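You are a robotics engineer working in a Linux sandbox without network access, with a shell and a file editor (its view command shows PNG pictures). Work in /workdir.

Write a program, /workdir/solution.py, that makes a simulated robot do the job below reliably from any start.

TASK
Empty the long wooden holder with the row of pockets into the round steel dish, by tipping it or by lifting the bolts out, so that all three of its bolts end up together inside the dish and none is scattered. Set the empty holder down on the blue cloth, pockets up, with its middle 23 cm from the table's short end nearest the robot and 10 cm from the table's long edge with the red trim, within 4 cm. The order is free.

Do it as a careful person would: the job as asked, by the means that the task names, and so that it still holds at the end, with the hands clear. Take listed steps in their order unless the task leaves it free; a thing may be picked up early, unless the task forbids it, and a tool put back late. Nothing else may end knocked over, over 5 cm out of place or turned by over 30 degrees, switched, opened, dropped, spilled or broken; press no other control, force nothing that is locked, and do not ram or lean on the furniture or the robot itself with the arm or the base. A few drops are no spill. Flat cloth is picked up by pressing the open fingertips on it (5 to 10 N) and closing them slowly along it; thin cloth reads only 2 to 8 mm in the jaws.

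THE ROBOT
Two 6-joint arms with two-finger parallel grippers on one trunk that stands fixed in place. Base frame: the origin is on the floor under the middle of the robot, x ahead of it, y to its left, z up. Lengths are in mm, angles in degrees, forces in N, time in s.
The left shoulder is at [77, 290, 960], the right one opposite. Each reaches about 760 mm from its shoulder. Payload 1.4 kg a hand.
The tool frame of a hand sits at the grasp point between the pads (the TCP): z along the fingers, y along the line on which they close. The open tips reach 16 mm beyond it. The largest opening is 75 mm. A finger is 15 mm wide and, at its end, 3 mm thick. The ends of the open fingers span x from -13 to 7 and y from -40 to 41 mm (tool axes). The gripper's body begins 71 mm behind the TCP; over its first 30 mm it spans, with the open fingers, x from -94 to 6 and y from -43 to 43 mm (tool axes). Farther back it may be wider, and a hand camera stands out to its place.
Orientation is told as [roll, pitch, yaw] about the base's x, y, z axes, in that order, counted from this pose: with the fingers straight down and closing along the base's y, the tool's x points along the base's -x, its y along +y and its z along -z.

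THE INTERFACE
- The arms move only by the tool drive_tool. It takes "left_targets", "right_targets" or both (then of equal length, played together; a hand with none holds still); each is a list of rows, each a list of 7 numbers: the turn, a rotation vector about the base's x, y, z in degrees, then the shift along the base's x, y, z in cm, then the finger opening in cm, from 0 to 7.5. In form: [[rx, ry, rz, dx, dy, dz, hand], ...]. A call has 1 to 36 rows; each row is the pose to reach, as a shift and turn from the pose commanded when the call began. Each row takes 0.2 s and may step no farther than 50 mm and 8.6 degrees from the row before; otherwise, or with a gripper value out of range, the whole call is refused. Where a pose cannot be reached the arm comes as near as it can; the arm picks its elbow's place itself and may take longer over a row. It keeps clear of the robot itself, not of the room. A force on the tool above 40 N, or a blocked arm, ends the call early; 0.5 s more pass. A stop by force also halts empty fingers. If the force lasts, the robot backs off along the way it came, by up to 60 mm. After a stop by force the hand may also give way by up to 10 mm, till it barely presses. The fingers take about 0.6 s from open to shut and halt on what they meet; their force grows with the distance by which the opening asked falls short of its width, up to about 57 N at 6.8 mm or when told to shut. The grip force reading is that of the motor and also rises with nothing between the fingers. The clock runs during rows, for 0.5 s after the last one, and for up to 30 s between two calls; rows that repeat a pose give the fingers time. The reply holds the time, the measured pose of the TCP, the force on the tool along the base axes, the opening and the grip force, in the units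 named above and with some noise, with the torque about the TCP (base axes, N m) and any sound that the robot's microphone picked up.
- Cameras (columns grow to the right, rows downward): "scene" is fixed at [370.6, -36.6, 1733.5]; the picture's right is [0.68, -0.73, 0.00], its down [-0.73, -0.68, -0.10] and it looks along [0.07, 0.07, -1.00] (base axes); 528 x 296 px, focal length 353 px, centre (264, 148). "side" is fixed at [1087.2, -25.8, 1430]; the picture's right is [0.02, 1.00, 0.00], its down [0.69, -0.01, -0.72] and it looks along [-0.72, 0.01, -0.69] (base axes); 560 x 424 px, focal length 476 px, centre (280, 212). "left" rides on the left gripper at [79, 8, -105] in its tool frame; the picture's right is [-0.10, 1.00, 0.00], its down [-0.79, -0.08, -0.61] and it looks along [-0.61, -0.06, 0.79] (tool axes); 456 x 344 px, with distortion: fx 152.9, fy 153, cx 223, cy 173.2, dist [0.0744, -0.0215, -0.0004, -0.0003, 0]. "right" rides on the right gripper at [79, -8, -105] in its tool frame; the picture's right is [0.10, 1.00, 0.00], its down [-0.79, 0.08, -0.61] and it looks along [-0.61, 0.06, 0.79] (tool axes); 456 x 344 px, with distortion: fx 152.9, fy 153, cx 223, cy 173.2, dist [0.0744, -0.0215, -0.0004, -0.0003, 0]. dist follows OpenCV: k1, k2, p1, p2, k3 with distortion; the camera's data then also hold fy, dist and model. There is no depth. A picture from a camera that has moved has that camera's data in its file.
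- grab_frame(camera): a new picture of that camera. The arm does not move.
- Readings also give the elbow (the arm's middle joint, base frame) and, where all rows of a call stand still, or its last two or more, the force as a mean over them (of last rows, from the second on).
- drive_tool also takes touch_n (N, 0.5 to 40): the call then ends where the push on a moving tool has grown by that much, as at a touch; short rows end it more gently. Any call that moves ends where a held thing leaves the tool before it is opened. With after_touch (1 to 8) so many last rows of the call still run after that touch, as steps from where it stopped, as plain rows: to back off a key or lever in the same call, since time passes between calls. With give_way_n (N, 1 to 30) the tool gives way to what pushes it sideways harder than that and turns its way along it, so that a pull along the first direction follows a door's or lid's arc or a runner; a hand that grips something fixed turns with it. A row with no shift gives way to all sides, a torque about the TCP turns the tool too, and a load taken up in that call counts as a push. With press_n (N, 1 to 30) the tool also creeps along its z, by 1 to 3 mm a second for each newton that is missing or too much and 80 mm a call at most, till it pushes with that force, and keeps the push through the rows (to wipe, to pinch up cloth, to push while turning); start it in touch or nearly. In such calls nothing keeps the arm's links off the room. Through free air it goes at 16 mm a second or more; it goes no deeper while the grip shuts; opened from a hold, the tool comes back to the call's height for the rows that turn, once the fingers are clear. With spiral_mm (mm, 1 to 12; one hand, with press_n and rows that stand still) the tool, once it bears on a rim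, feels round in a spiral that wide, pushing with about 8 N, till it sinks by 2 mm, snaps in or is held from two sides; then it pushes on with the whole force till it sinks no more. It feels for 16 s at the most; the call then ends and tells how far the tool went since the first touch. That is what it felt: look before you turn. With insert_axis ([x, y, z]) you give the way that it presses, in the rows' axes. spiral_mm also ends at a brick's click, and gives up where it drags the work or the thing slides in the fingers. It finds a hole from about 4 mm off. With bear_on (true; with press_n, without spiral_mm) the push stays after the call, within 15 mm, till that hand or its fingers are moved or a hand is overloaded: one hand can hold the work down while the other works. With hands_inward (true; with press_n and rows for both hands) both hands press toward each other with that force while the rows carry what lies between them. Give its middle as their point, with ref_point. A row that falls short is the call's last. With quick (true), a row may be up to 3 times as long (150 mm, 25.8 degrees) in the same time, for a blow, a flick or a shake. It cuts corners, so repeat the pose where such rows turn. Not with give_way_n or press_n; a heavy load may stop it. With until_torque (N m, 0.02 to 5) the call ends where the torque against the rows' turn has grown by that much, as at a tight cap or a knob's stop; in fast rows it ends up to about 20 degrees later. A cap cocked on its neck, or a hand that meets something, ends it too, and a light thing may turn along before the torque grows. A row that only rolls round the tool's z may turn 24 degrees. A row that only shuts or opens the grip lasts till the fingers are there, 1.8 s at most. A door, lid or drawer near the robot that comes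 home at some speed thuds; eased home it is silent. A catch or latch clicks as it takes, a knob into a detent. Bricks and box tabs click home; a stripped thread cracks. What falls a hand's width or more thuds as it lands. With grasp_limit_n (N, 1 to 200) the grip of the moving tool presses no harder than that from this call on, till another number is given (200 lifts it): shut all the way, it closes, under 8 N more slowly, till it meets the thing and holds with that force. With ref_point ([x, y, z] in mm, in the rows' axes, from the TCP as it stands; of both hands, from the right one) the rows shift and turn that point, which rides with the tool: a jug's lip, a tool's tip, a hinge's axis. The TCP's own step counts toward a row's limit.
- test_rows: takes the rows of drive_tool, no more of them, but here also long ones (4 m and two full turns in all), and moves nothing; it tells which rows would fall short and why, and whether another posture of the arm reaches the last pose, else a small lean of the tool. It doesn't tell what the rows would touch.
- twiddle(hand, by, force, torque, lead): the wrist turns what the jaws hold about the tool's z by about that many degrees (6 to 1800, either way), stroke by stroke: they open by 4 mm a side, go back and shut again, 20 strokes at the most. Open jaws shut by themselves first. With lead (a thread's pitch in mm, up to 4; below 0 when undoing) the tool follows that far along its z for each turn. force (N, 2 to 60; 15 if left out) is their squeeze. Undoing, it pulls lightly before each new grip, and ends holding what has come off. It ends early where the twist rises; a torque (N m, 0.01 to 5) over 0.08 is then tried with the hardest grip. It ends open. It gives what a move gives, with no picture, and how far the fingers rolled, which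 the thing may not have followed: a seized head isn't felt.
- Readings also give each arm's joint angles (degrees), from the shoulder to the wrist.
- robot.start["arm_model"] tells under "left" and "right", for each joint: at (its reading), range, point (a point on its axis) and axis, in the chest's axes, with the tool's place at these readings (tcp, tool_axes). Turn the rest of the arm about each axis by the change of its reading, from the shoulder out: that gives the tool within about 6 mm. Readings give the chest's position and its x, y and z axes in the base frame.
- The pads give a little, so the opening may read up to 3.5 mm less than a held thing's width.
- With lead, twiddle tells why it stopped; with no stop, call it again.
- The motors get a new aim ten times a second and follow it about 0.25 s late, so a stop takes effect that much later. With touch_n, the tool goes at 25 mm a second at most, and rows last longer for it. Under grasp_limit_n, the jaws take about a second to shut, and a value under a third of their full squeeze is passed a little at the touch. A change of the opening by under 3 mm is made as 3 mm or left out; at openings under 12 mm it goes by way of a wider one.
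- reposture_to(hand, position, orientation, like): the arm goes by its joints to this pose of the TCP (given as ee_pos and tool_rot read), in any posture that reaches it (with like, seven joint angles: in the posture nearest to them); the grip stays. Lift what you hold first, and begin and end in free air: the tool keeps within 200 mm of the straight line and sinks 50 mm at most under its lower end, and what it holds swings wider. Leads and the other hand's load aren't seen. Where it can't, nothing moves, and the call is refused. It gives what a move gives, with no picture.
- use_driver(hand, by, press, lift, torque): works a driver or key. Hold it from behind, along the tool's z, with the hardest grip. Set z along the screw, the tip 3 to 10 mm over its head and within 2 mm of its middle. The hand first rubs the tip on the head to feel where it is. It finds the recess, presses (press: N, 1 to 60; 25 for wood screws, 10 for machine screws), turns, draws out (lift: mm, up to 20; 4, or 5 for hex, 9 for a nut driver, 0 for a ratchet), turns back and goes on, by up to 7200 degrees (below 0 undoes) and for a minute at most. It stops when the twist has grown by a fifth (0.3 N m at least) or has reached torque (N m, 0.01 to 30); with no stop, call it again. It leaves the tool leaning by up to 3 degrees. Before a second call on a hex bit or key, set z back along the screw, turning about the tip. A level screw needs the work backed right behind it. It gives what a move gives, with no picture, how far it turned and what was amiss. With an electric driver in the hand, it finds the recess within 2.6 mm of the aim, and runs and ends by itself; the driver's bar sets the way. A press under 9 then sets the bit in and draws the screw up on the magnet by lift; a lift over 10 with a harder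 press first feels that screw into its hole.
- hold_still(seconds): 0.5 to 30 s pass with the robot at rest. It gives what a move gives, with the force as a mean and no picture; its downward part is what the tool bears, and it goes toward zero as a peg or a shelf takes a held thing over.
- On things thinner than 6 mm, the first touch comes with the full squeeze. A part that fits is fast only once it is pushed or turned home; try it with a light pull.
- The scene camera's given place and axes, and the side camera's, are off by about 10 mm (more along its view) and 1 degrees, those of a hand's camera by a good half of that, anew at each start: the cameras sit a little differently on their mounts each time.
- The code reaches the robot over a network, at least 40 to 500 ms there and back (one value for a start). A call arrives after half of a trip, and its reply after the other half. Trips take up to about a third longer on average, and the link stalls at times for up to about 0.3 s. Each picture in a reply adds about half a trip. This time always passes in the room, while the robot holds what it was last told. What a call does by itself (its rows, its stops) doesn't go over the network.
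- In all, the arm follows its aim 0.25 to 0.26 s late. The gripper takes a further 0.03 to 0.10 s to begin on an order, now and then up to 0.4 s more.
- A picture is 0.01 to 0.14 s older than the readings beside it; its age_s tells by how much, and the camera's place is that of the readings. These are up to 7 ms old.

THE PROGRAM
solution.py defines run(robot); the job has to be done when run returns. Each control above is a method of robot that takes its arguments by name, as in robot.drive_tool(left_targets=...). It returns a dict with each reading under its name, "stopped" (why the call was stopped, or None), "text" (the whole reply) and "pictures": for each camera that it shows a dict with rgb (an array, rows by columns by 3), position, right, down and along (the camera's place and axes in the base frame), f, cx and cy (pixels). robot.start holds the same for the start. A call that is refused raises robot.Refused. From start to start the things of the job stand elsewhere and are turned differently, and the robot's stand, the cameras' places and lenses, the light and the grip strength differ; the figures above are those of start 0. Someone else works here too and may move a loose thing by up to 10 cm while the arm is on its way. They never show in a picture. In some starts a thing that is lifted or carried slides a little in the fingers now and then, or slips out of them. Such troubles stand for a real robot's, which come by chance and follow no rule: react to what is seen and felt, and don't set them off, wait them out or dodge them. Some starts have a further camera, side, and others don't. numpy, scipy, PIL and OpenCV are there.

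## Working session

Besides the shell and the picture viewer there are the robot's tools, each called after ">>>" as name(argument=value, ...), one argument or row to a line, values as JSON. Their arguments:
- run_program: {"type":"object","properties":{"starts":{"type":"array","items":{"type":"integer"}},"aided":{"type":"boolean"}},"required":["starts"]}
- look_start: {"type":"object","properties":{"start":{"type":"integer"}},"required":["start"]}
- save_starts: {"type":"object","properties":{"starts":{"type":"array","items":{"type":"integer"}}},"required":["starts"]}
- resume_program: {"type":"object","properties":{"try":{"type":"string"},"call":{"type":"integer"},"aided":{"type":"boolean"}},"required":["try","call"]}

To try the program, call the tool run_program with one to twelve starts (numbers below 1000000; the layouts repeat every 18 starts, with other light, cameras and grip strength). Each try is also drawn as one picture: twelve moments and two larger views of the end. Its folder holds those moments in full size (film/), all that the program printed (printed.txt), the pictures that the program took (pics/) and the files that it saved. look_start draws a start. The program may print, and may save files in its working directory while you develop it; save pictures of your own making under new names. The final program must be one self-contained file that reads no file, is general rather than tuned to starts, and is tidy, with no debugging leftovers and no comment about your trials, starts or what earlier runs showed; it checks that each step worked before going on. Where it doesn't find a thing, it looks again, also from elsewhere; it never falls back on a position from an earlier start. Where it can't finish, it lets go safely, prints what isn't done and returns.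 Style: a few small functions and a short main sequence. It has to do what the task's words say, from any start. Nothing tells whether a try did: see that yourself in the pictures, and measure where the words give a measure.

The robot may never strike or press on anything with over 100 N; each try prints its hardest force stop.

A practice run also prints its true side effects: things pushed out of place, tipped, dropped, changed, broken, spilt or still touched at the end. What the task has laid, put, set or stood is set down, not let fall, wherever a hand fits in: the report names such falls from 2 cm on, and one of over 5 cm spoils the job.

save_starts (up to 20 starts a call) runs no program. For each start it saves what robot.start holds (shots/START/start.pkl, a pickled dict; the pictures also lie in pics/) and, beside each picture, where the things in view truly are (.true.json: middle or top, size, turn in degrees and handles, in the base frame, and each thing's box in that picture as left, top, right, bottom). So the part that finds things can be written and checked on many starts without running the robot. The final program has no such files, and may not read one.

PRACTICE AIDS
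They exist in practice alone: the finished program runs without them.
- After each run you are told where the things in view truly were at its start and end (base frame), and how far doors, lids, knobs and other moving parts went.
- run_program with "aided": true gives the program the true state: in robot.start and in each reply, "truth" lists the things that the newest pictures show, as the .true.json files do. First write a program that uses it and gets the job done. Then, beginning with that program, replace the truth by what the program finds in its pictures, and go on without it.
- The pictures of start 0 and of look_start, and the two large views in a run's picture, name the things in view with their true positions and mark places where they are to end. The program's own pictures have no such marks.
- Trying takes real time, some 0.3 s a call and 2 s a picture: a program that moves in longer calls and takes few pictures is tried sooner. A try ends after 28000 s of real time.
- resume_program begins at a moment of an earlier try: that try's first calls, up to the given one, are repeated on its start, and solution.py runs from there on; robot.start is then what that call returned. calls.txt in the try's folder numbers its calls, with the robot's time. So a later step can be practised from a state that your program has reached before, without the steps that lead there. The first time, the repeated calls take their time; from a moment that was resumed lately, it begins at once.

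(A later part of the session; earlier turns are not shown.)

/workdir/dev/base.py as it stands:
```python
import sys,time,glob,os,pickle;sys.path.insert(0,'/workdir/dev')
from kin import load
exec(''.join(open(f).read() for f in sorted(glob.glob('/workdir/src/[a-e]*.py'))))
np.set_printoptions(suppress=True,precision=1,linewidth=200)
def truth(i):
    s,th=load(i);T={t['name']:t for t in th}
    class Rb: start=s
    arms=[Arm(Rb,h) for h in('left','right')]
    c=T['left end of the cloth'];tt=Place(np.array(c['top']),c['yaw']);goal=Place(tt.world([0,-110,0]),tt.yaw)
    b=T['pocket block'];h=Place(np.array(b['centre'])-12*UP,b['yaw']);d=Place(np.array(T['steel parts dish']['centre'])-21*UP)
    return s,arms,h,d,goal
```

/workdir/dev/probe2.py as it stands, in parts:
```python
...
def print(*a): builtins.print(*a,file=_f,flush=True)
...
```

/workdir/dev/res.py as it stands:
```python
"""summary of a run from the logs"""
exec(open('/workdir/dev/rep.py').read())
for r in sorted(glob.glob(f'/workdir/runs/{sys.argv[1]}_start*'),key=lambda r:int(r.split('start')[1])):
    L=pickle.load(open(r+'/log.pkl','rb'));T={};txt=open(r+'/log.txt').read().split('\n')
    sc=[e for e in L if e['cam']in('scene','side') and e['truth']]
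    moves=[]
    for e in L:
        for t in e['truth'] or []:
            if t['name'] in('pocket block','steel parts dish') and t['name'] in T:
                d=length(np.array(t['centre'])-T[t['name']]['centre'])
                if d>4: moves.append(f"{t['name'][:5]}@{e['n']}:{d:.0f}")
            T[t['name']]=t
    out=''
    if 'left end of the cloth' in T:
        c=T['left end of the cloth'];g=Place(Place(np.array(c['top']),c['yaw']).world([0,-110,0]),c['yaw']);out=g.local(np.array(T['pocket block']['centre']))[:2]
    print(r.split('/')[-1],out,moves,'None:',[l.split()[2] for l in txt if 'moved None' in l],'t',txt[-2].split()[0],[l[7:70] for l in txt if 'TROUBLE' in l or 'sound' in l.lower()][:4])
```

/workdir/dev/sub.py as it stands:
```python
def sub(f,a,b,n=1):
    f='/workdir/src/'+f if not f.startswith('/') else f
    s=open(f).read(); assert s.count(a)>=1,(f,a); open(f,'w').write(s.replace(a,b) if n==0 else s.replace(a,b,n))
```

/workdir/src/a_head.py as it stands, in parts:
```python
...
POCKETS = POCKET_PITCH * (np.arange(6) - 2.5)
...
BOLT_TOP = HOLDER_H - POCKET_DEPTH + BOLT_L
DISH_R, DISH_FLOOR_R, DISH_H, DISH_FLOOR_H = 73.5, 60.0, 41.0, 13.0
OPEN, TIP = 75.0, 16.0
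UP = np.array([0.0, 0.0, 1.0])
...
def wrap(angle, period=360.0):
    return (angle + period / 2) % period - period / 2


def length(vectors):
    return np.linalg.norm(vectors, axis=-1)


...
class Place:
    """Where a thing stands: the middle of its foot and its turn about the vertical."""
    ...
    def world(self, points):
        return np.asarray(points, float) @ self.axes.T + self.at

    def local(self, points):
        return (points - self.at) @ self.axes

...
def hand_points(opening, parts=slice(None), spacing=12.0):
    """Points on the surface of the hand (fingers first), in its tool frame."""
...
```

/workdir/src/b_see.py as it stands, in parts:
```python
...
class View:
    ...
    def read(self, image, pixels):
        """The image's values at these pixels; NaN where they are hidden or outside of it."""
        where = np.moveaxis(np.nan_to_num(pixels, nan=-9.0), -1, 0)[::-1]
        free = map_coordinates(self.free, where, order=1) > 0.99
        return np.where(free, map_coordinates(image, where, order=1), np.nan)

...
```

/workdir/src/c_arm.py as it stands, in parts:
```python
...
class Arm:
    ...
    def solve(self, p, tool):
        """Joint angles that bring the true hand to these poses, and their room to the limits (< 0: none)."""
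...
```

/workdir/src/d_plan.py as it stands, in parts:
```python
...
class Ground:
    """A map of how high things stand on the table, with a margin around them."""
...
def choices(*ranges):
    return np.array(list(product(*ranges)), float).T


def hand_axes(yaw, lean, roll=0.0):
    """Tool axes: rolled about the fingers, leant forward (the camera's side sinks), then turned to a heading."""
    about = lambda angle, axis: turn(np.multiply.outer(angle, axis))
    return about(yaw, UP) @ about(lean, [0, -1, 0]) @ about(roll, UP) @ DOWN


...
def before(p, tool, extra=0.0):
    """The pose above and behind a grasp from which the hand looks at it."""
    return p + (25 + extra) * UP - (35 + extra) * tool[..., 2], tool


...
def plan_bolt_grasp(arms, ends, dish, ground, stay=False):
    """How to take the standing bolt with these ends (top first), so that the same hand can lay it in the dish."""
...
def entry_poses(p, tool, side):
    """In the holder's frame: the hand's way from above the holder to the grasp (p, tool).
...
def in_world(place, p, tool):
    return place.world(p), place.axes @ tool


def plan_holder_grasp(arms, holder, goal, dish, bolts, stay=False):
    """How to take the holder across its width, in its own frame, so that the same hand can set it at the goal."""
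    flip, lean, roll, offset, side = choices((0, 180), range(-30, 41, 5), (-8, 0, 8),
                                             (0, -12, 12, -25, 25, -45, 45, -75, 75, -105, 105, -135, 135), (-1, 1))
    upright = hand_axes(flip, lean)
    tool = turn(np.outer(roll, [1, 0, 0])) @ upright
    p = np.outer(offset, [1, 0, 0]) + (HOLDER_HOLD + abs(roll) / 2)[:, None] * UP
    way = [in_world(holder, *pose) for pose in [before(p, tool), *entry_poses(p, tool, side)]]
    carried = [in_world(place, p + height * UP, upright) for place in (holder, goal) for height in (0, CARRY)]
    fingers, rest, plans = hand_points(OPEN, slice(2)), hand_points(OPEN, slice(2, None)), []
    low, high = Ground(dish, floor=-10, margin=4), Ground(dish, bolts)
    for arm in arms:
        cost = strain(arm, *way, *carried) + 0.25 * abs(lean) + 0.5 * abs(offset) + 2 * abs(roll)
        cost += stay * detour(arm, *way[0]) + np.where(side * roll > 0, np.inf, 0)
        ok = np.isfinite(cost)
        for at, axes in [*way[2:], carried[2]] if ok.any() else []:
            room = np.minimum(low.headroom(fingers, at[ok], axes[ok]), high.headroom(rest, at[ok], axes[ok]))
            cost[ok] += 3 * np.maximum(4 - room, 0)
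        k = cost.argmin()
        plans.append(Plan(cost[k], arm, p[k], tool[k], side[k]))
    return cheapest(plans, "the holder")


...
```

```bash
cd /workdir && python3 dev/res.py 014 | cut -c1-200; for s in 13 9; do echo == $s; grep -E "survey|TROUBLE|measure|DEV|lay_in|plan_" runs/014_start$s/log.txt | grep -v "^ *[0-9.]* *#" | sed -e 's/goal \[.*full/full/' -e 's/lean.*//' -e 's/array//' | cut -c1-170 | uniq -w 30 | head -48; done
```

```text
014_start2 [-8.  3.] ['pocke@66:58', 'pocke@87:188', 'pocke@106:57'] None: ['holder'] t 233.7 ['play TROUBLE a move ended early (DEV drop)', 'go TROUBLE a move ended early (DEV drop)', 'play TROUBLE a
014_start5 [-4.9  7.5] ['pocke@72:127'] None: [] t 175.5 ['play TROUBLE a move ended early (DEV drop)', 'travel TROUBLE a move ended early (DEV drop)', 'lay_in_dish TROUBLE a move ended early (DEV dro
014_start6 [-2.1  8.9] ['pocke@154:140'] None: [] t 369.5 ['play TROUBLE a move ended early (DEV drop)', 'travel TROUBLE a move ended early (DEV drop)', 'lay_in_dish TROUBLE a move ended early (DEV dr
014_start9 [4. 1.] ['pocke@159:71', 'pocke@178:75'] None: ['stray', 'stray', 'stray', 'stray', 'stray', 'stray', 'stray', 'stray', 'stray', 'stray', 'stray', 'stray', 'stray', 'stray', 'stray', 'stray
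014_start13 [219.2 145.4] ['pocke@67:76'] None: ['dish', 'holder'] t 149.7 ['play TROUBLE a move ended early (DEV drop)', 'travel TROUBLE a move ended early (DEV drop)', 'lay_in_dish TROUBLE a move en
== 13
   6.7 survey scene holder [ 623.1 -106.3] -45.7 dish [719.2 -11.2] full [-125, -75, -25] stray None delivered 0 (0.7s)
   6.7 plan_bolt_grasp left cost 34.1 p [534.5 -14.6 823.5] z [ 14.3 -24.8 -49.6] y 30 side 0 (0.4s)
  12.8 measure holder moved 11.8 at [ 633.1 -112.3  758.5] -45.8 
  12.8 plan_bolt_grasp left cost 38.6 p [544.3 -20.8 822. ] z [ 18.4 -21.9 -49.6] y 40 side 0 (0.1s)
  18.0 measure holder moved 0.6 at [ 633.5 -111.9  758.7] -45.8 
  28.7 play TROUBLE a move ended early (DEV drop)
  28.7 travel TROUBLE a move ended early (DEV drop)
  28.7 lay_in_dish TROUBLE a move ended early (DEV drop)
  37.8 survey scene holder [ 623.1 -106.3] -45.7 dish [719.4 -11.3] full [-75, -25] stray Stray(at=([609.9,   6.3, 760. ]), yaw=150, standing=False) delivered 0 (0.7s)
  37.8 plan_stray_grasp TROUBLE the loose bolt is out of reach
  37.8 survey scene holder [ 623.1 -106.3] -45.7 dish [719.4 -11.3] full [-75, -25] stray Stray(at=([609.8,   6.4, 760. ]), yaw=150, standing=False) delivered 0 (0.6s)
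  37.8 plan_stray_grasp TROUBLE the loose bolt is out of reach
  37.8 survey scene holder [ 623.1 -106.3] -45.7 dish [719.3 -11.2] full [-75, -25] stray Stray(at=([609.7,   6.4, 760. ]), yaw=150, standing=False) delivered 0 (0.6s)
  37.8 plan_stray_grasp TROUBLE the loose bolt is out of reach
  37.8 survey scene holder [ 623.  -106.3] -45.7 dish [719.4 -11.2] full [-75, -25] stray Stray(at=([609.9,   6.4, 760. ]), yaw=150, standing=False) delivered 0 (0.6s)
  37.8 plan_bolt_grasp right cost 37.7 p [579.4 -60.2 823.2] z [ 22.7  27.  -45.2] y 140 side 0 (0.2s)
  46.1 measure holder moved 10.9 at [ 638.8 -111.4  750.6] -45.4 
  46.1 plan_bolt_grasp right cost 69.0 p [584.3 -59.5 813.8] z [ 27.   22.7 -45.2] y 130 side 0 (0.2s)
  51.2 measure holder moved 2.2 at [ 636.7 -112.1  750.5] -45.4 
  63.4 measure dish moved None at [729.7 -17.  760. ] 0.0 
  65.6 measure dish moved 13.1 at [735.5 -25.4 751.8] 0.0 
  68.1 measure dish moved 4.9 at [733.6 -26.1 747.3] -0.0 
  74.0 measure dish moved 3.9 at [731.8 -23.2 749.2] -0.0 
  80.8 lay_in_dish ok (1.1s)
  86.6 survey scene holder [ 623.4 -106.9] -45.7 dish [719.3 -11.2] full [-25] stray Stray(at=([613.1,   6.6, 760. ]), yaw=150, standing=False) delivered 1 (0.7s)
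  86.6 plan_stray_grasp TROUBLE the loose bolt is out of reach
  86.6 survey scene holder [ 623.4 -106.9] -45.7 dish [719.4 -11.2] full [-25] stray Stray(at=([613.2,   6.6, 760. ]), yaw=150, standing=False) delivered 1 (0.7s)
  86.6 plan_stray_grasp TROUBLE the loose bolt is out of reach
  86.6 survey scene holder [ 623.4 -106.9] -45.7 dish [719.4 -11.2] full [-25] stray Stray(at=([613.3,   6.6, 760. ]), yaw=150, standing=False) delivered 1 (0.6s)
  86.6 plan_stray_grasp TROUBLE the loose bolt is out of reach
  86.6 survey scene holder [ 623.4 -106.9] -45.7 dish [719.4 -11.2] full [-25] stray Stray(at=([613.2,   6.6, 760. ]), yaw=150, standing=False) delivered 1 (0.6s)
  86.6 plan_bolt_grasp right cost 46.1 p [617.8 -96.2 823.2] z [ 27.   22.7 -45.2] y 130 side 0 (0.2s)
  95.1 measure holder moved 9.7 at [ 639.5 -112.3  750.6] -45.5 
  95.1 plan_bolt_grasp right cost 66.7 p [620.7 -96.1 813.5] z [ 26.5  31.6 -39.8] y 140 side 0 (0.1s)
 100.2 measure holder moved 3.0 at [ 638.1 -110.7  748.5] -45.7 
 112.0 play TROUBLE a move ended early (DEV drop)
 112.0 travel TROUBLE a move ended early (DEV drop)
 112.0 lay_in_dish TROUBLE a move ended early (DEV drop)
 121.5 survey scene holder [ 623.3 -107. ] -45.6 dish [719.2 -11.2] full [] stray Stray(at=([614. ,   6.9, 760. ]), yaw=150, standing=False) delivered 2 (0.6s)
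 121.5 plan_stray_grasp TROUBLE the loose bolt is out of reach
 121.5 survey scene holder [ 623.3 -107. ] -45.6 dish [719.2 -11.2] full [] stray Stray(at=([614. ,   6.8, 760. ]), yaw=150, standing=False) delivered 2 (0.6s)
 121.5 plan_stray_grasp TROUBLE the loose bolt is out of reach
 121.5 survey scene holder [ 623.3 -107.1] -45.6 dish [719.3 -11.3] full [] stray Stray(at=([614.1,   6.8, 760. ]), yaw=150, standing=False) delivered 2 (0.6s)
 121.5 plan_stray_grasp TROUBLE the loose bolt is out of reach
 121.5 survey scene holder [ 623.3 -107. ] -45.6 dish [719.1 -11.1] full [] stray Stray(at=([613.9,   6.9, 760. ]), yaw=150, standing=False) delivered 2 (0.6s)
 121.5 plan_holder_grasp left cost 61.2 p [-105.     0.    21.5] z [ 32.9   0.  -46.9] y 90 side -1.0 (0.1s)
 130.7 measure holder moved 3.7 at [ 634.6 -111.7  758.4] -45.6 
 130.7 plan_holder_grasp left cost 61.5 p [-105.     0.    21.5] z [ 32.9   0.  -46.9] y 90 side -1.0 (0.1s)
== 9
   6.5 survey scene holder [528.5 -56.3] -73.5 dish [ 698.7 -112.4] full [-25, -125, -75] stray None delivered 0 (0.6s)
   6.5 plan_bolt_grasp right cost 33.2 p [490.4  63.6 823.5] z [ 28.6   0.  -49.6] y 90 side 0 (0.4s)
  12.7 measure holder moved 23.2 at [520.7 -34.6 762.8] -80.1 
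  12.7 plan_bolt_grasp right cost 36.8 p [496.7  88.1 826.3] z [ 28.2   5.  -49.6] y 100 side 0 (0.3s)
  15.5 measure holder moved 2.6 at [520.8 -36.2 764.7] -80.2 
  15.5 plan_bolt_grasp right cost 36.9 p [497.1  86.9 827.9] z [ 35.3   0.  -45.2] y 90 side 0 (0.2s)
  20.2 measure holder moved 4.6 at [516.9 -33.9 764.7] -80.0 
  33.5 play TROUBLE a move ended early (DEV drop)
  33.5 travel TROUBLE a move ended early (DEV drop)
  33.5 lay_in_dish TROUBLE a move ended early (DEV drop)
  42.4 survey scene holder [528.4 -56.3] -73.5 dish [ 699.  -112.8] full [-25, -75] stray Stray(at=([625.1, -27.3, 760. ]), yaw=0.0, standing=True) delivered 0 (0.7s)
  42.4 plan_bolt_grasp left cost 138.3 p [623.7 -25.7 810.8] z [ 26.5 -31.6 -39.8] y 40 side 0 (0.3s)
  48.4 measure stray moved None at [625.1 -27.3 760. ] 0.0 
  50.2 measure stray moved None at [625.1 -27.3 760. ] 0.0 
  52.3 measure stray moved None at [625.1 -27.3 760. ] 0.0 
  54.4 measure stray moved None at [625.1 -27.3 760. ] 0.0 
  56.2 measure stray moved None at [625.1 -27.3 760. ] 0.0 
  58.1 measure stray moved None at [625.1 -27.3 760. ] 0.0 
  65.8 survey scene holder [528.3 -56.3] -73.5 dish [ 698.9 -112.6] full [-25, -75] stray Stray(at=([625. , -27.1, 760. ]), yaw=0.0, standing=True) delivered 0 (0.7s)
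  65.8 plan_bolt_grasp left cost 138.2 p [623.6 -25.5 810.8] z [ 26.5 -31.6 -39.8] y 40 side 0 (0.3s)
  71.8 measure stray moved None at [625.  -27.1 760. ] 0.0 
  73.6 measure stray moved None at [625.  -27.1 760. ] 0.0 
  75.5 measure stray moved None at [625.  -27.1 760. ] 0.0 
  77.5 measure stray moved None at [625.  -27.1 760. ] 0.0 
  79.4 measure stray moved 14.1 at [635.  -37.1 760. ] 0.0 
  79.4 plan_bolt_grasp left cost 655.0 p [633.2 -36.1 810.8] z [ 35.7 -20.6 -39.8] y 60 side 0 (0.1s)
  81.6 measure stray moved 8.9 at [639.  -45.1 760. ] 0.0 
  81.6 plan_bolt_grasp TROUBLE a bolt or the dish is out of reach
  89.3 survey scene holder [528.3 -56.3] -73.5 dish [ 698.9 -112.6] full [-25, -75] stray Stray(at=([625. , -27.1, 760. ]), yaw=0.0, standing=True) delivered 0 (0.7s)
  89.3 plan_bolt_grasp left cost 138.2 p [623.6 -25.5 810.8] z [ 26.5 -31.6 -39.8] y 40 side 0 (0.3s)
  95.3 measure stray moved None at [625.  -27.1 760. ] 0.0 
  97.1 measure stray moved None at [625.  -27.1 760. ] 0.0 
  99.0 measure stray moved None at [625.  -27.1 760. ] 0.0 
 101.0 measure stray moved None at [625.  -27.1 760. ] 0.0 
 102.9 measure stray moved None at [625.  -27.1 760. ] 0.0 
 104.8 measure stray moved None at [625.  -27.1 760. ] 0.0 
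 112.5 survey scene holder [528.4 -56.3] -73.5 dish [ 699.  -112.6] full [-25, -75] stray Stray(at=([625. , -27.2, 760. ]), yaw=0.0, standing=True) delivered 0 (0.6s)
 112.5 plan_bolt_grasp right cost 33.4 p [496.7  36.9 823.5] z [ 28.2   5.  -49.6] y 100 side 0 (0.6s)
 118.7 measure holder moved 10.0 at [529.1 -31.5 764.2] -75.6 
 118.7 plan_bolt_grasp right cost 36.0 p [507.9  40.7 827.7] z [ 28.2   5.  -49.6] y 100 side 0 (0.2s)
 123.4 measure holder moved 3.1 at [528.1 -34.2 763. ] -75.6 
 135.5 measure dish moved 18.5 at [ 701.9 -102.2  770. ] -0.0 
 137.4 measure dish moved 1.3 at [ 701.4 -102.8  771. ] -0.0 
 142.4 measure dish moved 0.5 at [ 701.6 -102.8  770.5] -0.0 
 148.7 lay_in_dish ok (1.2s)
 153.3 survey scene holder [528.2 -56.3] -73.5 dish [ 699.2 -112.7] full [-25] stray Stray(at=([632.8, -26.6, 760. ]), yaw=0.0, standing=True) delivered 1 (0.6s)
 153.3 plan_bolt_grasp left cost 91.2 p [631.  -25.5 810.8] z [ 35.7 -20.6 -39.8] y 60 side 0 (0.3s)
 159.4 measure stray moved 15.0 at [628.8 -38.6 768. ] 0.0 
```

View /workdir/runs/014_start13/film.png

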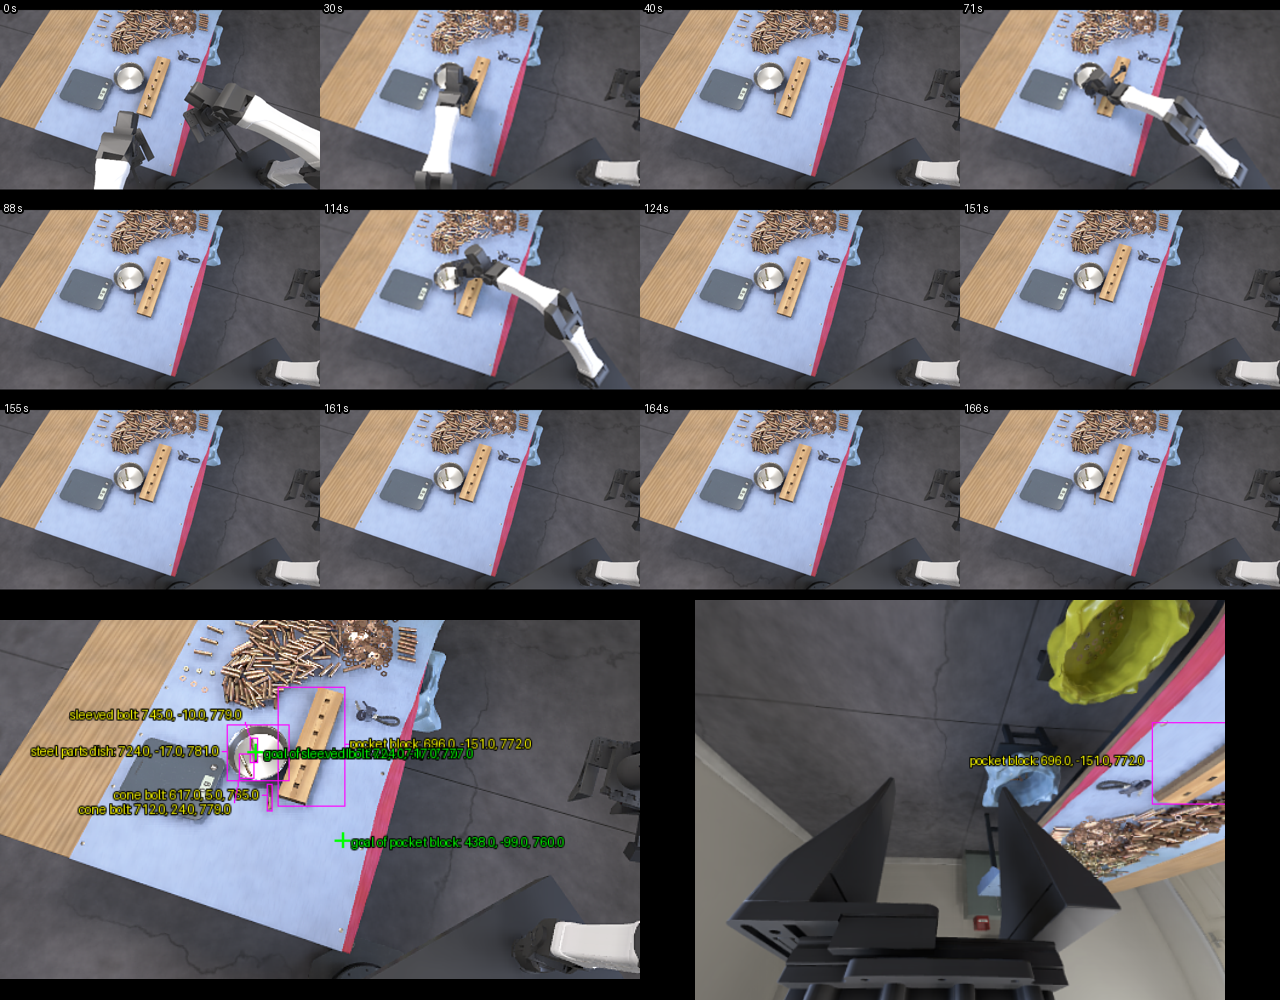

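```bash
cd /workdir && awk '$1>=121.5 && $1<150' runs/014_start13/log.txt | grep -v "bolt_signs" | sed -e 's/lean.*err/err/' -e 's/goal \[.*full/full/' | cut -c1-150 | sed -n 7,28p; echo; awk '$1>=255' runs/014_start9/log.txt | grep -v "bolt_signs" | sed -e 's/lean.*err/err/' -e 's/goal \[.*full/full/' | cut -c1-170 | grep -n -B16 -A22 "left the tool" | head -70;  grep -E "survey|measure holder" runs/014_start2/log.txt | sed -e 's/lean.*err/err/' -e 's/goal \[.*full/full/' | cut -c1-150 | tail -12
```

```text
 121.5 survey scene holder [ 623.3 -107.1] -45.6 dish [719.3 -11.3] full [] stray Stray(at=array([614.1,   6.8, 760. ]), yaw=150, standing=False) deli
 121.5 plan_stray_grasp TROUBLE the loose bolt is out of reach
 121.5 survey scene holder [ 623.3 -107. ] -45.6 dish [719.1 -11.1] full [] stray Stray(at=array([613.9,   6.9, 760. ]), yaw=150, standing=False) deli
 121.5 plan_holder_grasp left cost 61.2 p [-105.     0.    21.5] z [ 32.9   0.  -46.9] y 90 side -1.0 (0.1s)
 130.7    #64 l n=23 [551.  -24.8 839.9] w 75.1 0.0 F [-3.4  1.5  1.7] 
 130.7 travel miss [ 0.5 -1.8  4.7] (0.0s)
 130.7 measure holder moved 3.7 at [ 634.6 -111.7  758.4] -45.6 err [ 2.6 -1.7 -1.6] -0.6 (0.5s)
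 130.7 plan_holder_grasp left cost 61.5 p [-105.     0.    21.5] z [ 32.9   0.  -46.9] y 90 side -1.0 (0.1s)
 133.8    #66 l n=8 [556.7 -43.4 823.9] w 75.1 0.1 F [-7.7  5.7  1.2] 
 133.8 go to [554.5 -43.2 820.3] miss [ 2.2 -0.2  3.6] [-0.4 -0.5  0. ] (0.0s)
 133.8 measure holder moved None at [ 634.6 -111.7  758.4] -45.6 err [-61.4  39.3  -1.6] -0.6 (0.5s)
 137.6    #68 l n=11 [557.1 -42.5 866.5] w 75.1 0.0 F [-1.9  1.3 -3.2] 
 137.6 go to [556.7 -43.4 868.9] miss [ 0.4  0.9 -2.4] [ 0.2  0.4 -0. ] (0.0s)
 137.6 plan_holder_grasp left cost 61.2 p [-105.     0.    21.5] z [ 32.9   0.  -46.9] y 90 side -1.0 (0.1s)
 139.5    #69 l n=5 [546.3 -22.4 827.8] w 75.1 0.0 F [ 6.  -3.6  0. ] 
 139.5 travel miss [-0.8 -0.1 -5.8] (0.0s)
 139.5 measure holder moved 82.5 at [ 702.4 -158.6  755.4] -45.3 err [ 6.4 -7.6 -4.6] -0.3 (0.5s)
 139.5 plan_holder_grasp TROUBLE the holder is out of reach
 141.6    #71 l n=3 [546.3 -22.3 827.8] w 75.1 0.1 F [ 5.1 -3.9 -0.4] 
 144.7    #72 l n=12 [545.7 -22.2 889.3] w 75.1 0.1 F [-2.   0.6 -1. ] 
 144.7 go to [546.3 -22.3 890. ] miss [-0.6  0.1 -0.7] [ 0.1  0.1 -0.1] (0.0s)
 149.7    #73 l n=21 [252.3 490.2 996.7] w 75.1 0.1 F [2.9 1.4 0.8] 

76- 269.3 measure holder moved 2.0 at [526.2 -54.5 766.9] -74.4 err [ -0.8 -16.5   6.9] 0.6 (0.5s)
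77- 269.3 plan_holder_grasp left cost 7.7 p [ 0.   0.  21.5] z [ 28.6   0.  -49.6] y 90 side -1.0 (0.1s)
78- 272.2    #145 l n=8 [516.1 -53.9 826.5] w 75.0 0.1 F [ 5.4 -3.1 -1.7] 
79- 272.2 go to [517.1 -57.  829.6] miss [-1.   3.1 -3.1] [0.2 0.4 0.1] (0.0s)
80- 272.2 measure holder moved 4.4 at [524.9 -53.8 771.1] -74.3 err [ -2.1 -15.8  11.1] 0.7 (0.5s)
81- 275.5    #147 l n=10 [514.9 -54.3 803.3] w 75.0 0.1 F [-3.3  2.9  2.4] 
82- 275.5 go to [515.7 -56.4 805.7] miss [-0.8  2.1 -2.4] [0.4 0.1 0.3] (0.0s)
83- 277.3    #148 l n=6 [524.  -55.4 806.4] w 75.0 0.1 F [-6.6  4.1  0.8] 
84- 277.3 go to [525.8 -53.5 805.7] miss [-1.8 -1.9  0.7] [ 0.   0.4 -0. ] (0.0s)
85- 280.4    #149 l n=12 [528.3 -54.6 792.1] w 75.0 0.1 F [-7.1  4.1 -0.2] 
86- 280.4 go to [529.7 -52.4 792.6] miss [-1.4 -2.2 -0.5] [ 0.1 -0.  -0.1] (0.0s)
87- 281.8    #150 l n=3 [528.2 -54.7 792.2] w 69.8 51.9 F [-4.6  2.1  0.7] 
88- 284.4    #151 l n=10 [522.8 -53.8 796.9] w 69.8 52.3 F [ 0.7 -0.3 -4.2] 
89- 286.5    #152 l n=7 [519.1 -50.7 800.5] w 69.8 51.6 F [ 6.4 -5.  -4.9] 
90- 288.5    #153 l n=7 [520.6 -51.5 804.1] w 69.8 52.1 F [ 4.4 -2.3 -4.5] 
91- 288.5 go to [525.3 -55.5 812.2] miss [-4.7  4.  -8.1] [0.9 1.1 0. ] (0.0s)
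92: 291.8    #154 l n=18 [436.6 -87.1 821.8] w 58.9 0.1 F [-1.3  0.7  0.1] stopped in row 12 (left hand): the held thing left the tool; the commanded pose is now the measure
93- 291.8 t: 291.8
94-left_ee_pos: [436.6, -87.1, 821.8]
95-left_tool_rot: [5.6, -32.3, -89.0]
96-left_contact_force: [-1.3, 0.7, 0.1]
97-left_moment: [0.01, 0.0, 0.0]
98-left_width: 58.9
99-left_grip_force: 0.1
100-left_joint angles: [43.1, 49.0, 0.0, 73.8, 29.5, 71.7, -39.7]
101-left_elbow: [220.0, 150.0, 1133.0]
102-right_ee_pos: [247.3, -488.9, 998.3]
103-right_tool_rot: [-0.1, -10.1, -44.9]
104-right_contact_force: [0.0, 0.9, -0.3]
105-right_moment: [0.03, -0.05, 0.0]
106-right_width: 74.7
107-right_grip_force: 0.2
108-right_joint angles: [-45.2, -1.0, 0.0, 100.5, 70.3, 90.1, -0.2]
109-right_elbow: [70.9, -311.1, 1224.0]
110-left joints allow a turn about the tool's z of: [70.0, -160.0]
111-chest position: [0.1, -0.0, 960.1]
112-chest axes: [[1.0, 0.0, 0.0], [0.0, 1.0, 0.0], [0.0, 0.0, 1.0]]
113:stopped in row 12 (left hand): the held thing left the tool; the commanded pose is now the measured one
114: 291.8 play TROUBLE a move ended early (stopped in row 12 (left hand): the held thing left the tool; the commanded pose is now the measured one)
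115: 291.8 go TROUBLE a move ended early (stopped in row 12 (left hand): the held thing left the tool; the commanded pose is now the measured one)
116- 293.2    #155 l n=3 [436.3 -86.9 821.7] w 75.0 0.0 F [-2.8  1.9 -0.7] 
117- 296.5    #156 l n=13 [437.  -87.2 888.4] w 75.0 0.0 F [ 1.2  0.1 -2.2] 
118- 296.5 go to [436.3 -86.9 890. ] miss [ 0.7 -0.3 -1.6] [ 0.1  0.1 -0.1] (0.0s)
119- 301.5    #157 l n=22 [249.3 489.3 997.9] w 75.0 0.0 F [3.4 2.1 1.3] 
120- 302.3    #158 l n=0 [249.5 489.5 997.7] w 75.0 0.1 F [ 0.4 -1.6  0.7] 
121- 302.3 anchor q - aim [ 0.1  0.  -0.2  0.1 -0.2 -0.4] (0.0s)
122- 302.3 survey scene holder [459.1 -67.3] -79.7 dish [ 699.4 -112.8] full [] stray None delivered 3 (0.6s)
123- 302.3 plan_holder_grasp right cost 0.0 p [ 0.   0.  21.5] z [  0.    0.  -57.3] y -90 side -1.0 (0.1s)
124- 308.2    #160 r n=22 [454.1 -64.3 841.1] w 74.7 0.0 F [-3.5 -2.7 -0.1] 
125- 308.2 travel miss [-3.1  0.9 -0.4] (0.0s)
126- 308.2 measure holder moved 20.6 at [451.4 -45.4 760. ] -79.9 err [-5.6  2.6  0. ] 1.1 (0.5s)
127- 308.2 plan_holder_grasp right cost 1.0 p [ 0.   0.  21.5] z [  0.    0.  -57.3] y -90 side -1.0 (0.1s)
128- 310.5    #162 r n=5 [450.  -45.5 842.6] w 74.7 0.0 F [-2.2 -1.8  1.5] 
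129- 310.5 travel miss [-1.4 -0.1  1.1] (0.0s)
130- 310.5 measure holder moved 2.4 at [452.2 -43.1 760.1] -80.0 err [-4.8  4.9  0.1] 1.0 (0.5s)
131- 310.5 plan_holder_grasp right cost 0.7 p [ 0.   0.  21.5] z [  0.    0.  -57.3] y -90 side -1.0 (0.1s)
132- 313.4    #164 r n=8 [439.6 -46.3 823.6] w 74.7 0.2 F [ 4.6  3.6 -0.8] 
133- 313.4 go to [442.3 -44.9 824.8] miss [-2.7 -1.4 -1.2] [ 0.1  0.1 -0.3] (0.0s)
134- 313.4 measure holder moved 1.8 at [450.8 -42.4 760.9] -79.9 err [-6.2  5.6  0.9] 1.1 (0.5s)
135- 316.6    #166 r n=10 [439.3 -45.1 798. ] w 74.7 0.0 F [ 0.6 -0.3  1.4] 
136- 316.6 go to [440.9 -44.2 797.6] miss [-1.6 -0.9  0.4] [-0.1  0.3 -0.2] (0.0s)
137- 318.4    #167 r n=6 [449.8 -41.4 797.7] w 74.7 0.0 F [-2.9 -2.6  0.6] 
 110.0 measure holder moved 1.9 at [464.4 -72.7 760.2] 266.2 err [1.4 1.3 0.2] -1.8 (0.5s)
 137.1 survey scene holder [461.2 -55.2] 266.5 dish [589.6 -90.6] full [] stray None delivered 3 (0.7s)
 142.8 measure holder moved 5.2 at [458.8 -72.1 760.6] 266.5 err [-4.2  1.9  0.6] -1.5 (0.5s)
 145.7 measure holder moved None at [458.8 -72.1 760.6] 266.5 err [ -6.2 -56.1   0.6] -1.5 (0.6s)
 150.7 measure holder moved 55.2 at [463.8 -17.1 760.8] 266.4 err [-1.2 -1.1  0.8] -1.6 (0.5s)
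 153.2 measure holder moved 4.2 at [461.1 -13.9 761. ] 266.5 err [-3.9  2.1  1. ] -1.5 (0.5s)
 156.1 measure holder moved 0.7 at [461.8 -13.9 761.1] 266.5 err [-3.2  2.1  1.1] -1.5 (0.5s)
 191.5 survey scene holder [351.8 156.8] 267.2 dish [597.6 -86.8] full [] stray None delivered 3 (0.6s)
 197.3 measure holder moved 64.7 at [348.  133.6 760.6] 267.4 err [-3.  -0.4  0.6] -0.6 (0.5s)
 199.9 measure holder moved 1.7 at [349.  132.3 761. ] 267.4 err [-2.  -1.7  1. ] -0.6 (0.5s)
 202.8 measure holder moved 1.6 at [348.6 133.8 760.6] 267.3 err [-2.4 -0.2  0.6] -0.7 (0.5s)
 233.7 survey scene holder [341.9 100.3] 267.1 dish [593.7 -87.9] full [] stray None delivered 3 (0.6s)
```

```bash
cd /workdir && cat dev/t_plan.py | head -30; cat > dev/t_moved.py <<'EOF'
exec(open('/workdir/dev/base.py').read())
what=sys.argv[1];tot=bad=0;costs=[]
for i in range(int(sys.argv[2]),int(sys.argv[3])):
    s,arms,h0,d0,goal=truth(i);out=''
    for r in(50,75,100):
        for a in range(0,360,30):
            sh=r*np.array([np.cos(np.radians(a)),np.sin(np.radians(a)),0])
            h,d=(Place(h0.at+sh,h0.yaw),d0) if what!='dish' else (h0,Place(d0.at+sh))
            l=abs(h.local(d.at)[:2])-[160,35]
            if length(np.maximum(l,0))<DISH_R+5: out+=' ';continue
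            g=Place(goal.at,h.yaw+wrap(goal.yaw-h.yaw,180));tot+=1
            try:
                if what=='holder': c=plan_holder_grasp(arms,h,g,d,[]).cost
                else:
                    sg=1 if length(h.world([-100,0,0])-[0,0,760])<length(h.world([100,0,0])-[0,0,760]) else -1
                    x=-25*sg;c=plan_bolt_grasp(arms,h.world([[x,0,BOLT_TOP],[x,0,12]]),d,Ground(d,[h.world([y,0,BOLT_TOP]) for y in POCKETS if y*sg>0])).cost
                out+=str(min(int(c/20),9))
            except Trouble: out+='X';bad+=1
        out+='|'
    print(f'{i:2d}',out,h0.at[:2],round(h0.yaw),d0.at[:2])
print(bad,tot)
EOF
(python3 dev/t_moved.py holder 0 9 > /tmp/a.txt & python3 dev/t_moved.py holder 9 18 > /tmp/b.txt; wait); cat /tmp/a.txt /tmp/b.txt
```

```text
exec(open('/workdir/dev/base.py').read())
np.set_printoptions(precision=0)
for i in range(18):
    s,arms,h,d,goal=truth(i)
    tops=h.world([[x,0,BOLT_TOP] for x in POCKETS[:3]]);o=[];t0=time.time()
    for k in (0,2):
        g=Ground(d,tops[k+1:]);e=np.array([tops[k],tops[k]-65*UP])
        try:
            pl=plan_bolt_grasp(arms,e,d,g);ends=(e-pl.p)@pl.tool
            r=plan_release(pl.arm,ends,d,g)
            o.append(f"{pl.arm.side[0]} c{pl.cost:.0f} a{np.degrees(np.arcsin(pl.tool[2,0]))*-1:.0f} y{wrap(heading(-pl.tool[:,0])-h.yaw):.0f} z{r.p[2]:.0f} mid{(r.p+r.tool@ends.mean(0))[2]-768:.0f}")
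        except Trouble as e:o.append(str(e))
    t1=time.time()
    try:
        pl=plan_holder_grasp(arms,h,goal,d);o.append(f"H {pl.arm.side[0]} c{pl.cost:.0f} {pl.p} z{pl.tool[:,2]*57} side{pl.side:.0f} q{pl.arm.solve(*in_world(h,pl.p,pl.tool))[0][2:]}")
    except Trouble as e:o.append(str(e))
    print(i,' | '.join(o),'%.1f %.1f'%(t1-t0,time.time()-t1))
 0 000000000000|1  000000000|    00000000| [491. -39.] -44 [635.  72.]
 1 000000000000|1 1000000000|   000000000| [472. -27.] -54 [625.  82.]
 2   00000000  |   0000000  |   0000000  | [463. -74.] -92 [ 600. -108.]
 3 3   00000012|    00000013|     0000014| [ 625. -126.] -36 [714.  -7.]
 4 000000000000|  000000000 |  000000000 | [432. -26.] -89 [ 611. -130.]
 5     11111123|     110023 |     100013 | [611. -17.] -45 [703.  75.]
 6 0  000000000|    00000011|    00000012| [545.  -2.] -44 [739.  25.]
 7     00000000|    00000001|    00000002| [537. -13.] -45 [713.  12.]
 8 121000000001|3   00000001|    00000002| [ 593. -129.] -34 [719. -12.]
0 237
 9   0000000011|   00000002 |   00000003 | [527. -38.] -75 [ 701. -100.]
10 011000000000|2  000000000|3   00000001| [553. -92.] -33 [646.  61.]
11 111000000001|   000000012|   000000024| [542. -10.] -63 [672. 106.]
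12 0  000000000|    00000000|    00000000| [499.   5.] -39 [655.  77.]
13     11000133|     000013 |     000003 | [ 632. -109.] -45 [724. -17.]
14 000000000000|    00000000|    00000000| [506.  17.] -45 [701.  53.]
15 332100000002|3  100000003|    00000015| [ 590. -123.] -47 [705.   2.]
16 000000000000|010000000000|  1000000001| [476. -50.] -61 [641.  66.]
17 000000000000|110000000000|   000000001| [513. -15.] -48 [682.  77.]
0 258
```

```bash
cd /workdir && cat > /tmp/t.py <<'EOF'
exec(open('/workdir/dev/base.py').read())
s,arms,h0,d,goal=truth(13)
print(arms[0].limits)
for at in ([696,-151,760],[702.4,-158.6,755.4],[715,-170,755]):
  h=Place(np.array(at,float),-45.3)
  for arm in arms:
    for lean in(35,40,45,50):
      for off in(-135,-148):
        tool=hand_axes(0.,float(lean));p=np.array([off,0,21.5])
        rooms=[[arm.solve(*in_world(h,*q))[1] for q in [before(p,tool),*entry_poses(p,tool,side),(p+20*UP,tool)]]+[arm.solve(*in_world(goal,p+z*UP,tool))[1] for z in(0,20)] for side in(-1,1)]
        if np.max(np.min(rooms,1))>-6: print(at[0],arm.side,lean,off,*np.round(rooms).astype(int),'low',round((hand_points(OPEN)@tool.T+p)[:,2].min()),round((hand_points(OPEN,slice(2,None))@tool.T+p)[:,2].min()))
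EOF
python3 /tmp/t.py
```

```text
[[-148.  173.]
 [ -88.  118.]
 [   2.  175.]
 [ -88.   88.]
 [   2.  178.]
 [-118.  118.]]
696 left 35 -135 [-4 -4 -4 -4 -4 -4 51 51] [-4 -4 -4 -4 -4 -4 51 51] low 4 42
696 left 35 -148 [ 8  6  8  7 -4 -4 48 49] [ 8 -4 -4 -4 -1 -4 48 49] low 4 42
696 left 40 -135 [13 10 11 10  4  4 46 47] [13 -4 -4 -4  6  4 46 47] low 5 29
696 left 40 -148 [17 15 16 15 11 11 42 43] [17 -4  2  5 12 11 42 43] low 5 29
696 left 45 -135 [20 17 17 17 13 13 41 42] [20  6  7  9 14 13 41 42] low 5 17
696 left 45 -148 [23 20 21 21 17 17 38 38] [23 12 13 14 18 17 38 38] low 5 17
696 left 50 -135 [25 22 22 22 19 19 36 37] [25 14 15 16 20 19 36 37] low 5 5
696 left 50 -148 [28 25 25 25 22 22 33 34] [28 18 19 20 23 22 33 34] low 5 5
696 right 35 -135 [-4 15 17 13 -4 -4 16 16] [-4 -4 -4 -4 -4 -4 16 16] low 4 42
696 right 35 -148 [-4 16 17 14 -4 -4 14 14] [-4 -4 -4 -4 -4 -4 14 14] low 4 42
696 right 40 -135 [-4 17 18 15 -4 -4 13 13] [-4 -4 -4 -4 -4 -4 13 13] low 5 29
696 right 40 -148 [-4 17 18 15 -4 -4 11 11] [-4 -4 -4 -4 -4 -4 11 11] low 5 29
696 right 45 -135 [-4 18 19 16 -4 -4 10 10] [-4 -4 -4 -4 -4 -4 10 10] low 5 17
696 right 45 -148 [-4 18 19 16 -4 -4  7  7] [-4 -4 -4 -4 -4 -4  7  7] low 5 17
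696 right 50 -135 [-4 19 19 16 -4 -4  6  6] [-4 -4 -4 -4 -4 -4  6  6] low 5 5
696 right 50 -148 [-4 19 20 17 -4 -4  3  3] [-4 -4 -4 -4 -4 -4  3  3] low 5 5
702.4 left 35 -135 [-4 -4 -4 -4 -4 -4 51 51] [-4 -4 -4 -4 -4 -4 51 51] low 4 42
702.4 left 35 -148 [ 2 -4  1 -2 -4 -4 48 49] [ 2 -4 -4 -4 -4 -4 48 49] low 4 42
702.4 left 40 -135 [ 9  4  6  5 -4 -4 46 47] [ 9 -4 -4 -4 -4 -4 46 47] low 5 29
702.4 left 40 -148 [14 11 12 12  6  6 42 43] [14 -4 -4 -4  8  6 42 43] low 5 29
702.4 left 45 -135 [17 14 14 14  9  9 41 42] [17 -4 -1  3 11  9 41 42] low 5 17
702.4 left 45 -148 [21 18 18 18 14 15 38 38] [21  8  9 11 15 15 38 38] low 5 17
702.4 left 50 -135 [23 19 19 19 16 16 36 37] [23 11 12 13 17 16 36 37] low 5 5
702.4 left 50 -148 [26 22 23 22 20 20 33 34] [26 16 16 17 20 20 33 34] low 5 5
702.4 right 35 -135 [-4 15 16 13 -4 -4 16 16] [-4 -4 -4 -4 -4 -4 16 16] low 4 42
702.4 right 35 -148 [-4 16 17 14 -4 -4 14 14] [-4 -4 -4 -4 -4 -4 14 14] low 4 42
702.4 right 40 -135 [-4 17 18 14 -4 -4 13 13] [-4 -4 -4 -4 -4 -4 13 13] low 5 29
702.4 right 40 -148 [-4 17 18 15 -4 -4 11 11] [-4 -4 -4 -4 -4 -4 11 11] low 5 29
702.4 right 45 -135 [-4 18 19 16 -4 -4 10 10] [-4 -4 -4 -4 -4 -4 10 10] low 5 17
702.4 right 45 -148 [-4 18 19 16 -4 -4  7  7] [-4 -4 -4 -4 -4 -4  7  7] low 5 17
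702.4 right 50 -135 [-4 19 19 16 -4 -4  6  6] [-4 -4 -4 -4 -4 -4  6  6] low 5 5
702.4 right 50 -148 [-4 19 20 17 -4 -4  3  3] [-4 -4 -4 -4 -4 -4  3  3] low 5 5
715 left 35 -135 [-4 -4 -4 -4 -4 -4 51 51] [-4 -4 -4 -4 -4 -4 51 51] low 4 42
715 left 35 -148 [-4 -4 -4 -4 -4 -4 48 49] [-4 -4 -4 -4 -4 -4 48 49] low 4 42
715 left 40 -135 [-4 -4 -4 -4 -4 -4 46 47] [-4 -4 -4 -4 -4 -4 46 47] low 5 29
715 left 40 -148 [ 7  0  3  2 -4 -4 42 43] [ 7 -4 -4 -4 -4 -4 42 43] low 5 29
715 left 45 -135 [11  6  7  6 -4 -4 41 42] [11 -4 -4 -4 -4 -4 41 42] low 5 17
715 left 45 -148 [16 12 13 12  7  7 38 38] [16 -4 -4 -2  9  7 38 38] low 5 17
715 left 50 -135 [18 14 14 14 10 10 36 37] [18  0  2  5 11 10 36 37] low 5 5
715 left 50 -148 [22 18 18 18 15 15 33 34] [22  9 10 11 15 15 33 34] low 5 5
715 right 35 -135 [-4 13 15 11 -4 -4 16 16] [-4 -4 -4 -4 -4 -4 16 16] low 4 42
715 right 35 -148 [-4 14 16 12 -4 -4 14 14] [-4 -4 -4 -4 -4 -4 14 14] low 4 42
715 right 40 -135 [-4 15 16 13 -4 -4 13 13] [-4 -4 -4 -4 -4 -4 13 13] low 5 29
715 right 40 -148 [-4 16 17 14 -4 -4 11 11] [-4 -4 -4 -4 -4 -4 11 11] low 5 29
715 right 45 -135 [-4 17 18 14 -4 -4 10 10] [-4 -4 -4 -4 -4 -4 10 10] low 5 17
715 right 45 -148 [-4 17 18 15 -4 -4  7  7] [-4 -4 -4 -4 -4 -4  7  7] low 5 17
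715 right 50 -135 [-4 18 19 15 -4 -4  6  6] [-4 -4 -4 -4 -4 -4  6  6] low 5 5
715 right 50 -148 [-4 18 19 16 -4 -4  3  3] [-4 -4 -4 -4 -4 -4  3  3] low 5 5
```

```bash
cd /workdir && cat > /tmp/e6.py <<'EOF'
exec(open('/workdir/dev/sub.py').read())
sub('d_plan.py','''    flip, lean, roll, offset, side = choices((0, 180), range(-30, 41, 5), (-8, 0, 8),
                                             (0, -12, 12, -25, 25, -45, 45, -75, 75, -105, 105, -135, 135), (-1, 1))
''','''    offsets = np.array([12, 25, 45, 75, 105, 130, 148])
    flip, lean, roll, offset, side = choices((0, 180), range(-32, 49, 5), (-8, 0, 8), (0, *offsets, *-offsets), (-1, 1))
''')
sub('d_plan.py','range(-32, 49, 5)','(*range(-30, 46, 5), 49)')
sub('d_plan.py','''    flip, lean, roll, offset, side = choices((0, 180), (*range(-30, 46, 5), 49), (-8, 0, 8), (0, *offsets, *-offsets), (-1, 1))
''','''    flip, lean, roll, offset, side = choices((0, 180), (*range(-30, 46, 5), 49), (-8, 0, 8),
                                             (0, *offsets, *-offsets), (-1, 1))
''')
sub('/workdir/dev/t_moved.py','for r in(50,75,100)','for r in(80,115)')
sub('/workdir/dev/t_moved.py','<DISH_R+5','<DISH_R-8')
EOF
python3 /tmp/e6.py; for w in holder dish bolts; do echo $w; (python3 dev/t_moved.py $w 0 9 > /tmp/a.txt & python3 dev/t_moved.py $w 9 18 > /tmp/b.txt; wait); cat /tmp/a.txt /tmp/b.txt | grep -E "[3-9X].*\|| [0-9]+$" | cut -c1-70 | grep -E "^.. .*[4-9X].*\||^[0-9]+ [0-9]+$"; done
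```

```text
holder
 3 4   00000013|    00000025| [ 625. -126.] -36 [714.  -7.]
 5     11100234|     100003 | [611. -17.] -45 [703.  75.]
 8 3  100000001|4   00000003| [ 593. -129.] -34 [719. -12.]
0 158
10 23 000000000|4   00000001| [553. -92.] -33 [646.  61.]
11   2000000012|   000000024| [542. -10.] -63 [672. 106.]
13     00000135|     000003 | [ 632. -109.] -45 [724. -17.]
15 4  100000004|    00000015| [ 590. -123.] -47 [705.   2.]
0 166
dish
 3 2X22111   12|XXX211    23| [ 625. -126.] -36 [714.  -7.]
 5 221111    22|32111      X| [611. -17.] -45 [703.  75.]
 6 X22111    2X|XX2111    2X| [545.  -2.] -44 [739.  25.]
 7 221111    22|X21111    13| [537. -13.] -45 [713.  12.]
 8 2322111  112|XX22111   12| [ 593. -129.] -34 [719. -12.]
13 158
13 XX2211    22|XXX21      X| [ 632. -109.] -45 [724. -17.]
15 2211111  112|X22111    12| [ 590. -123.] -47 [705.   2.]
7 166
bolts
0 158
0 166
```

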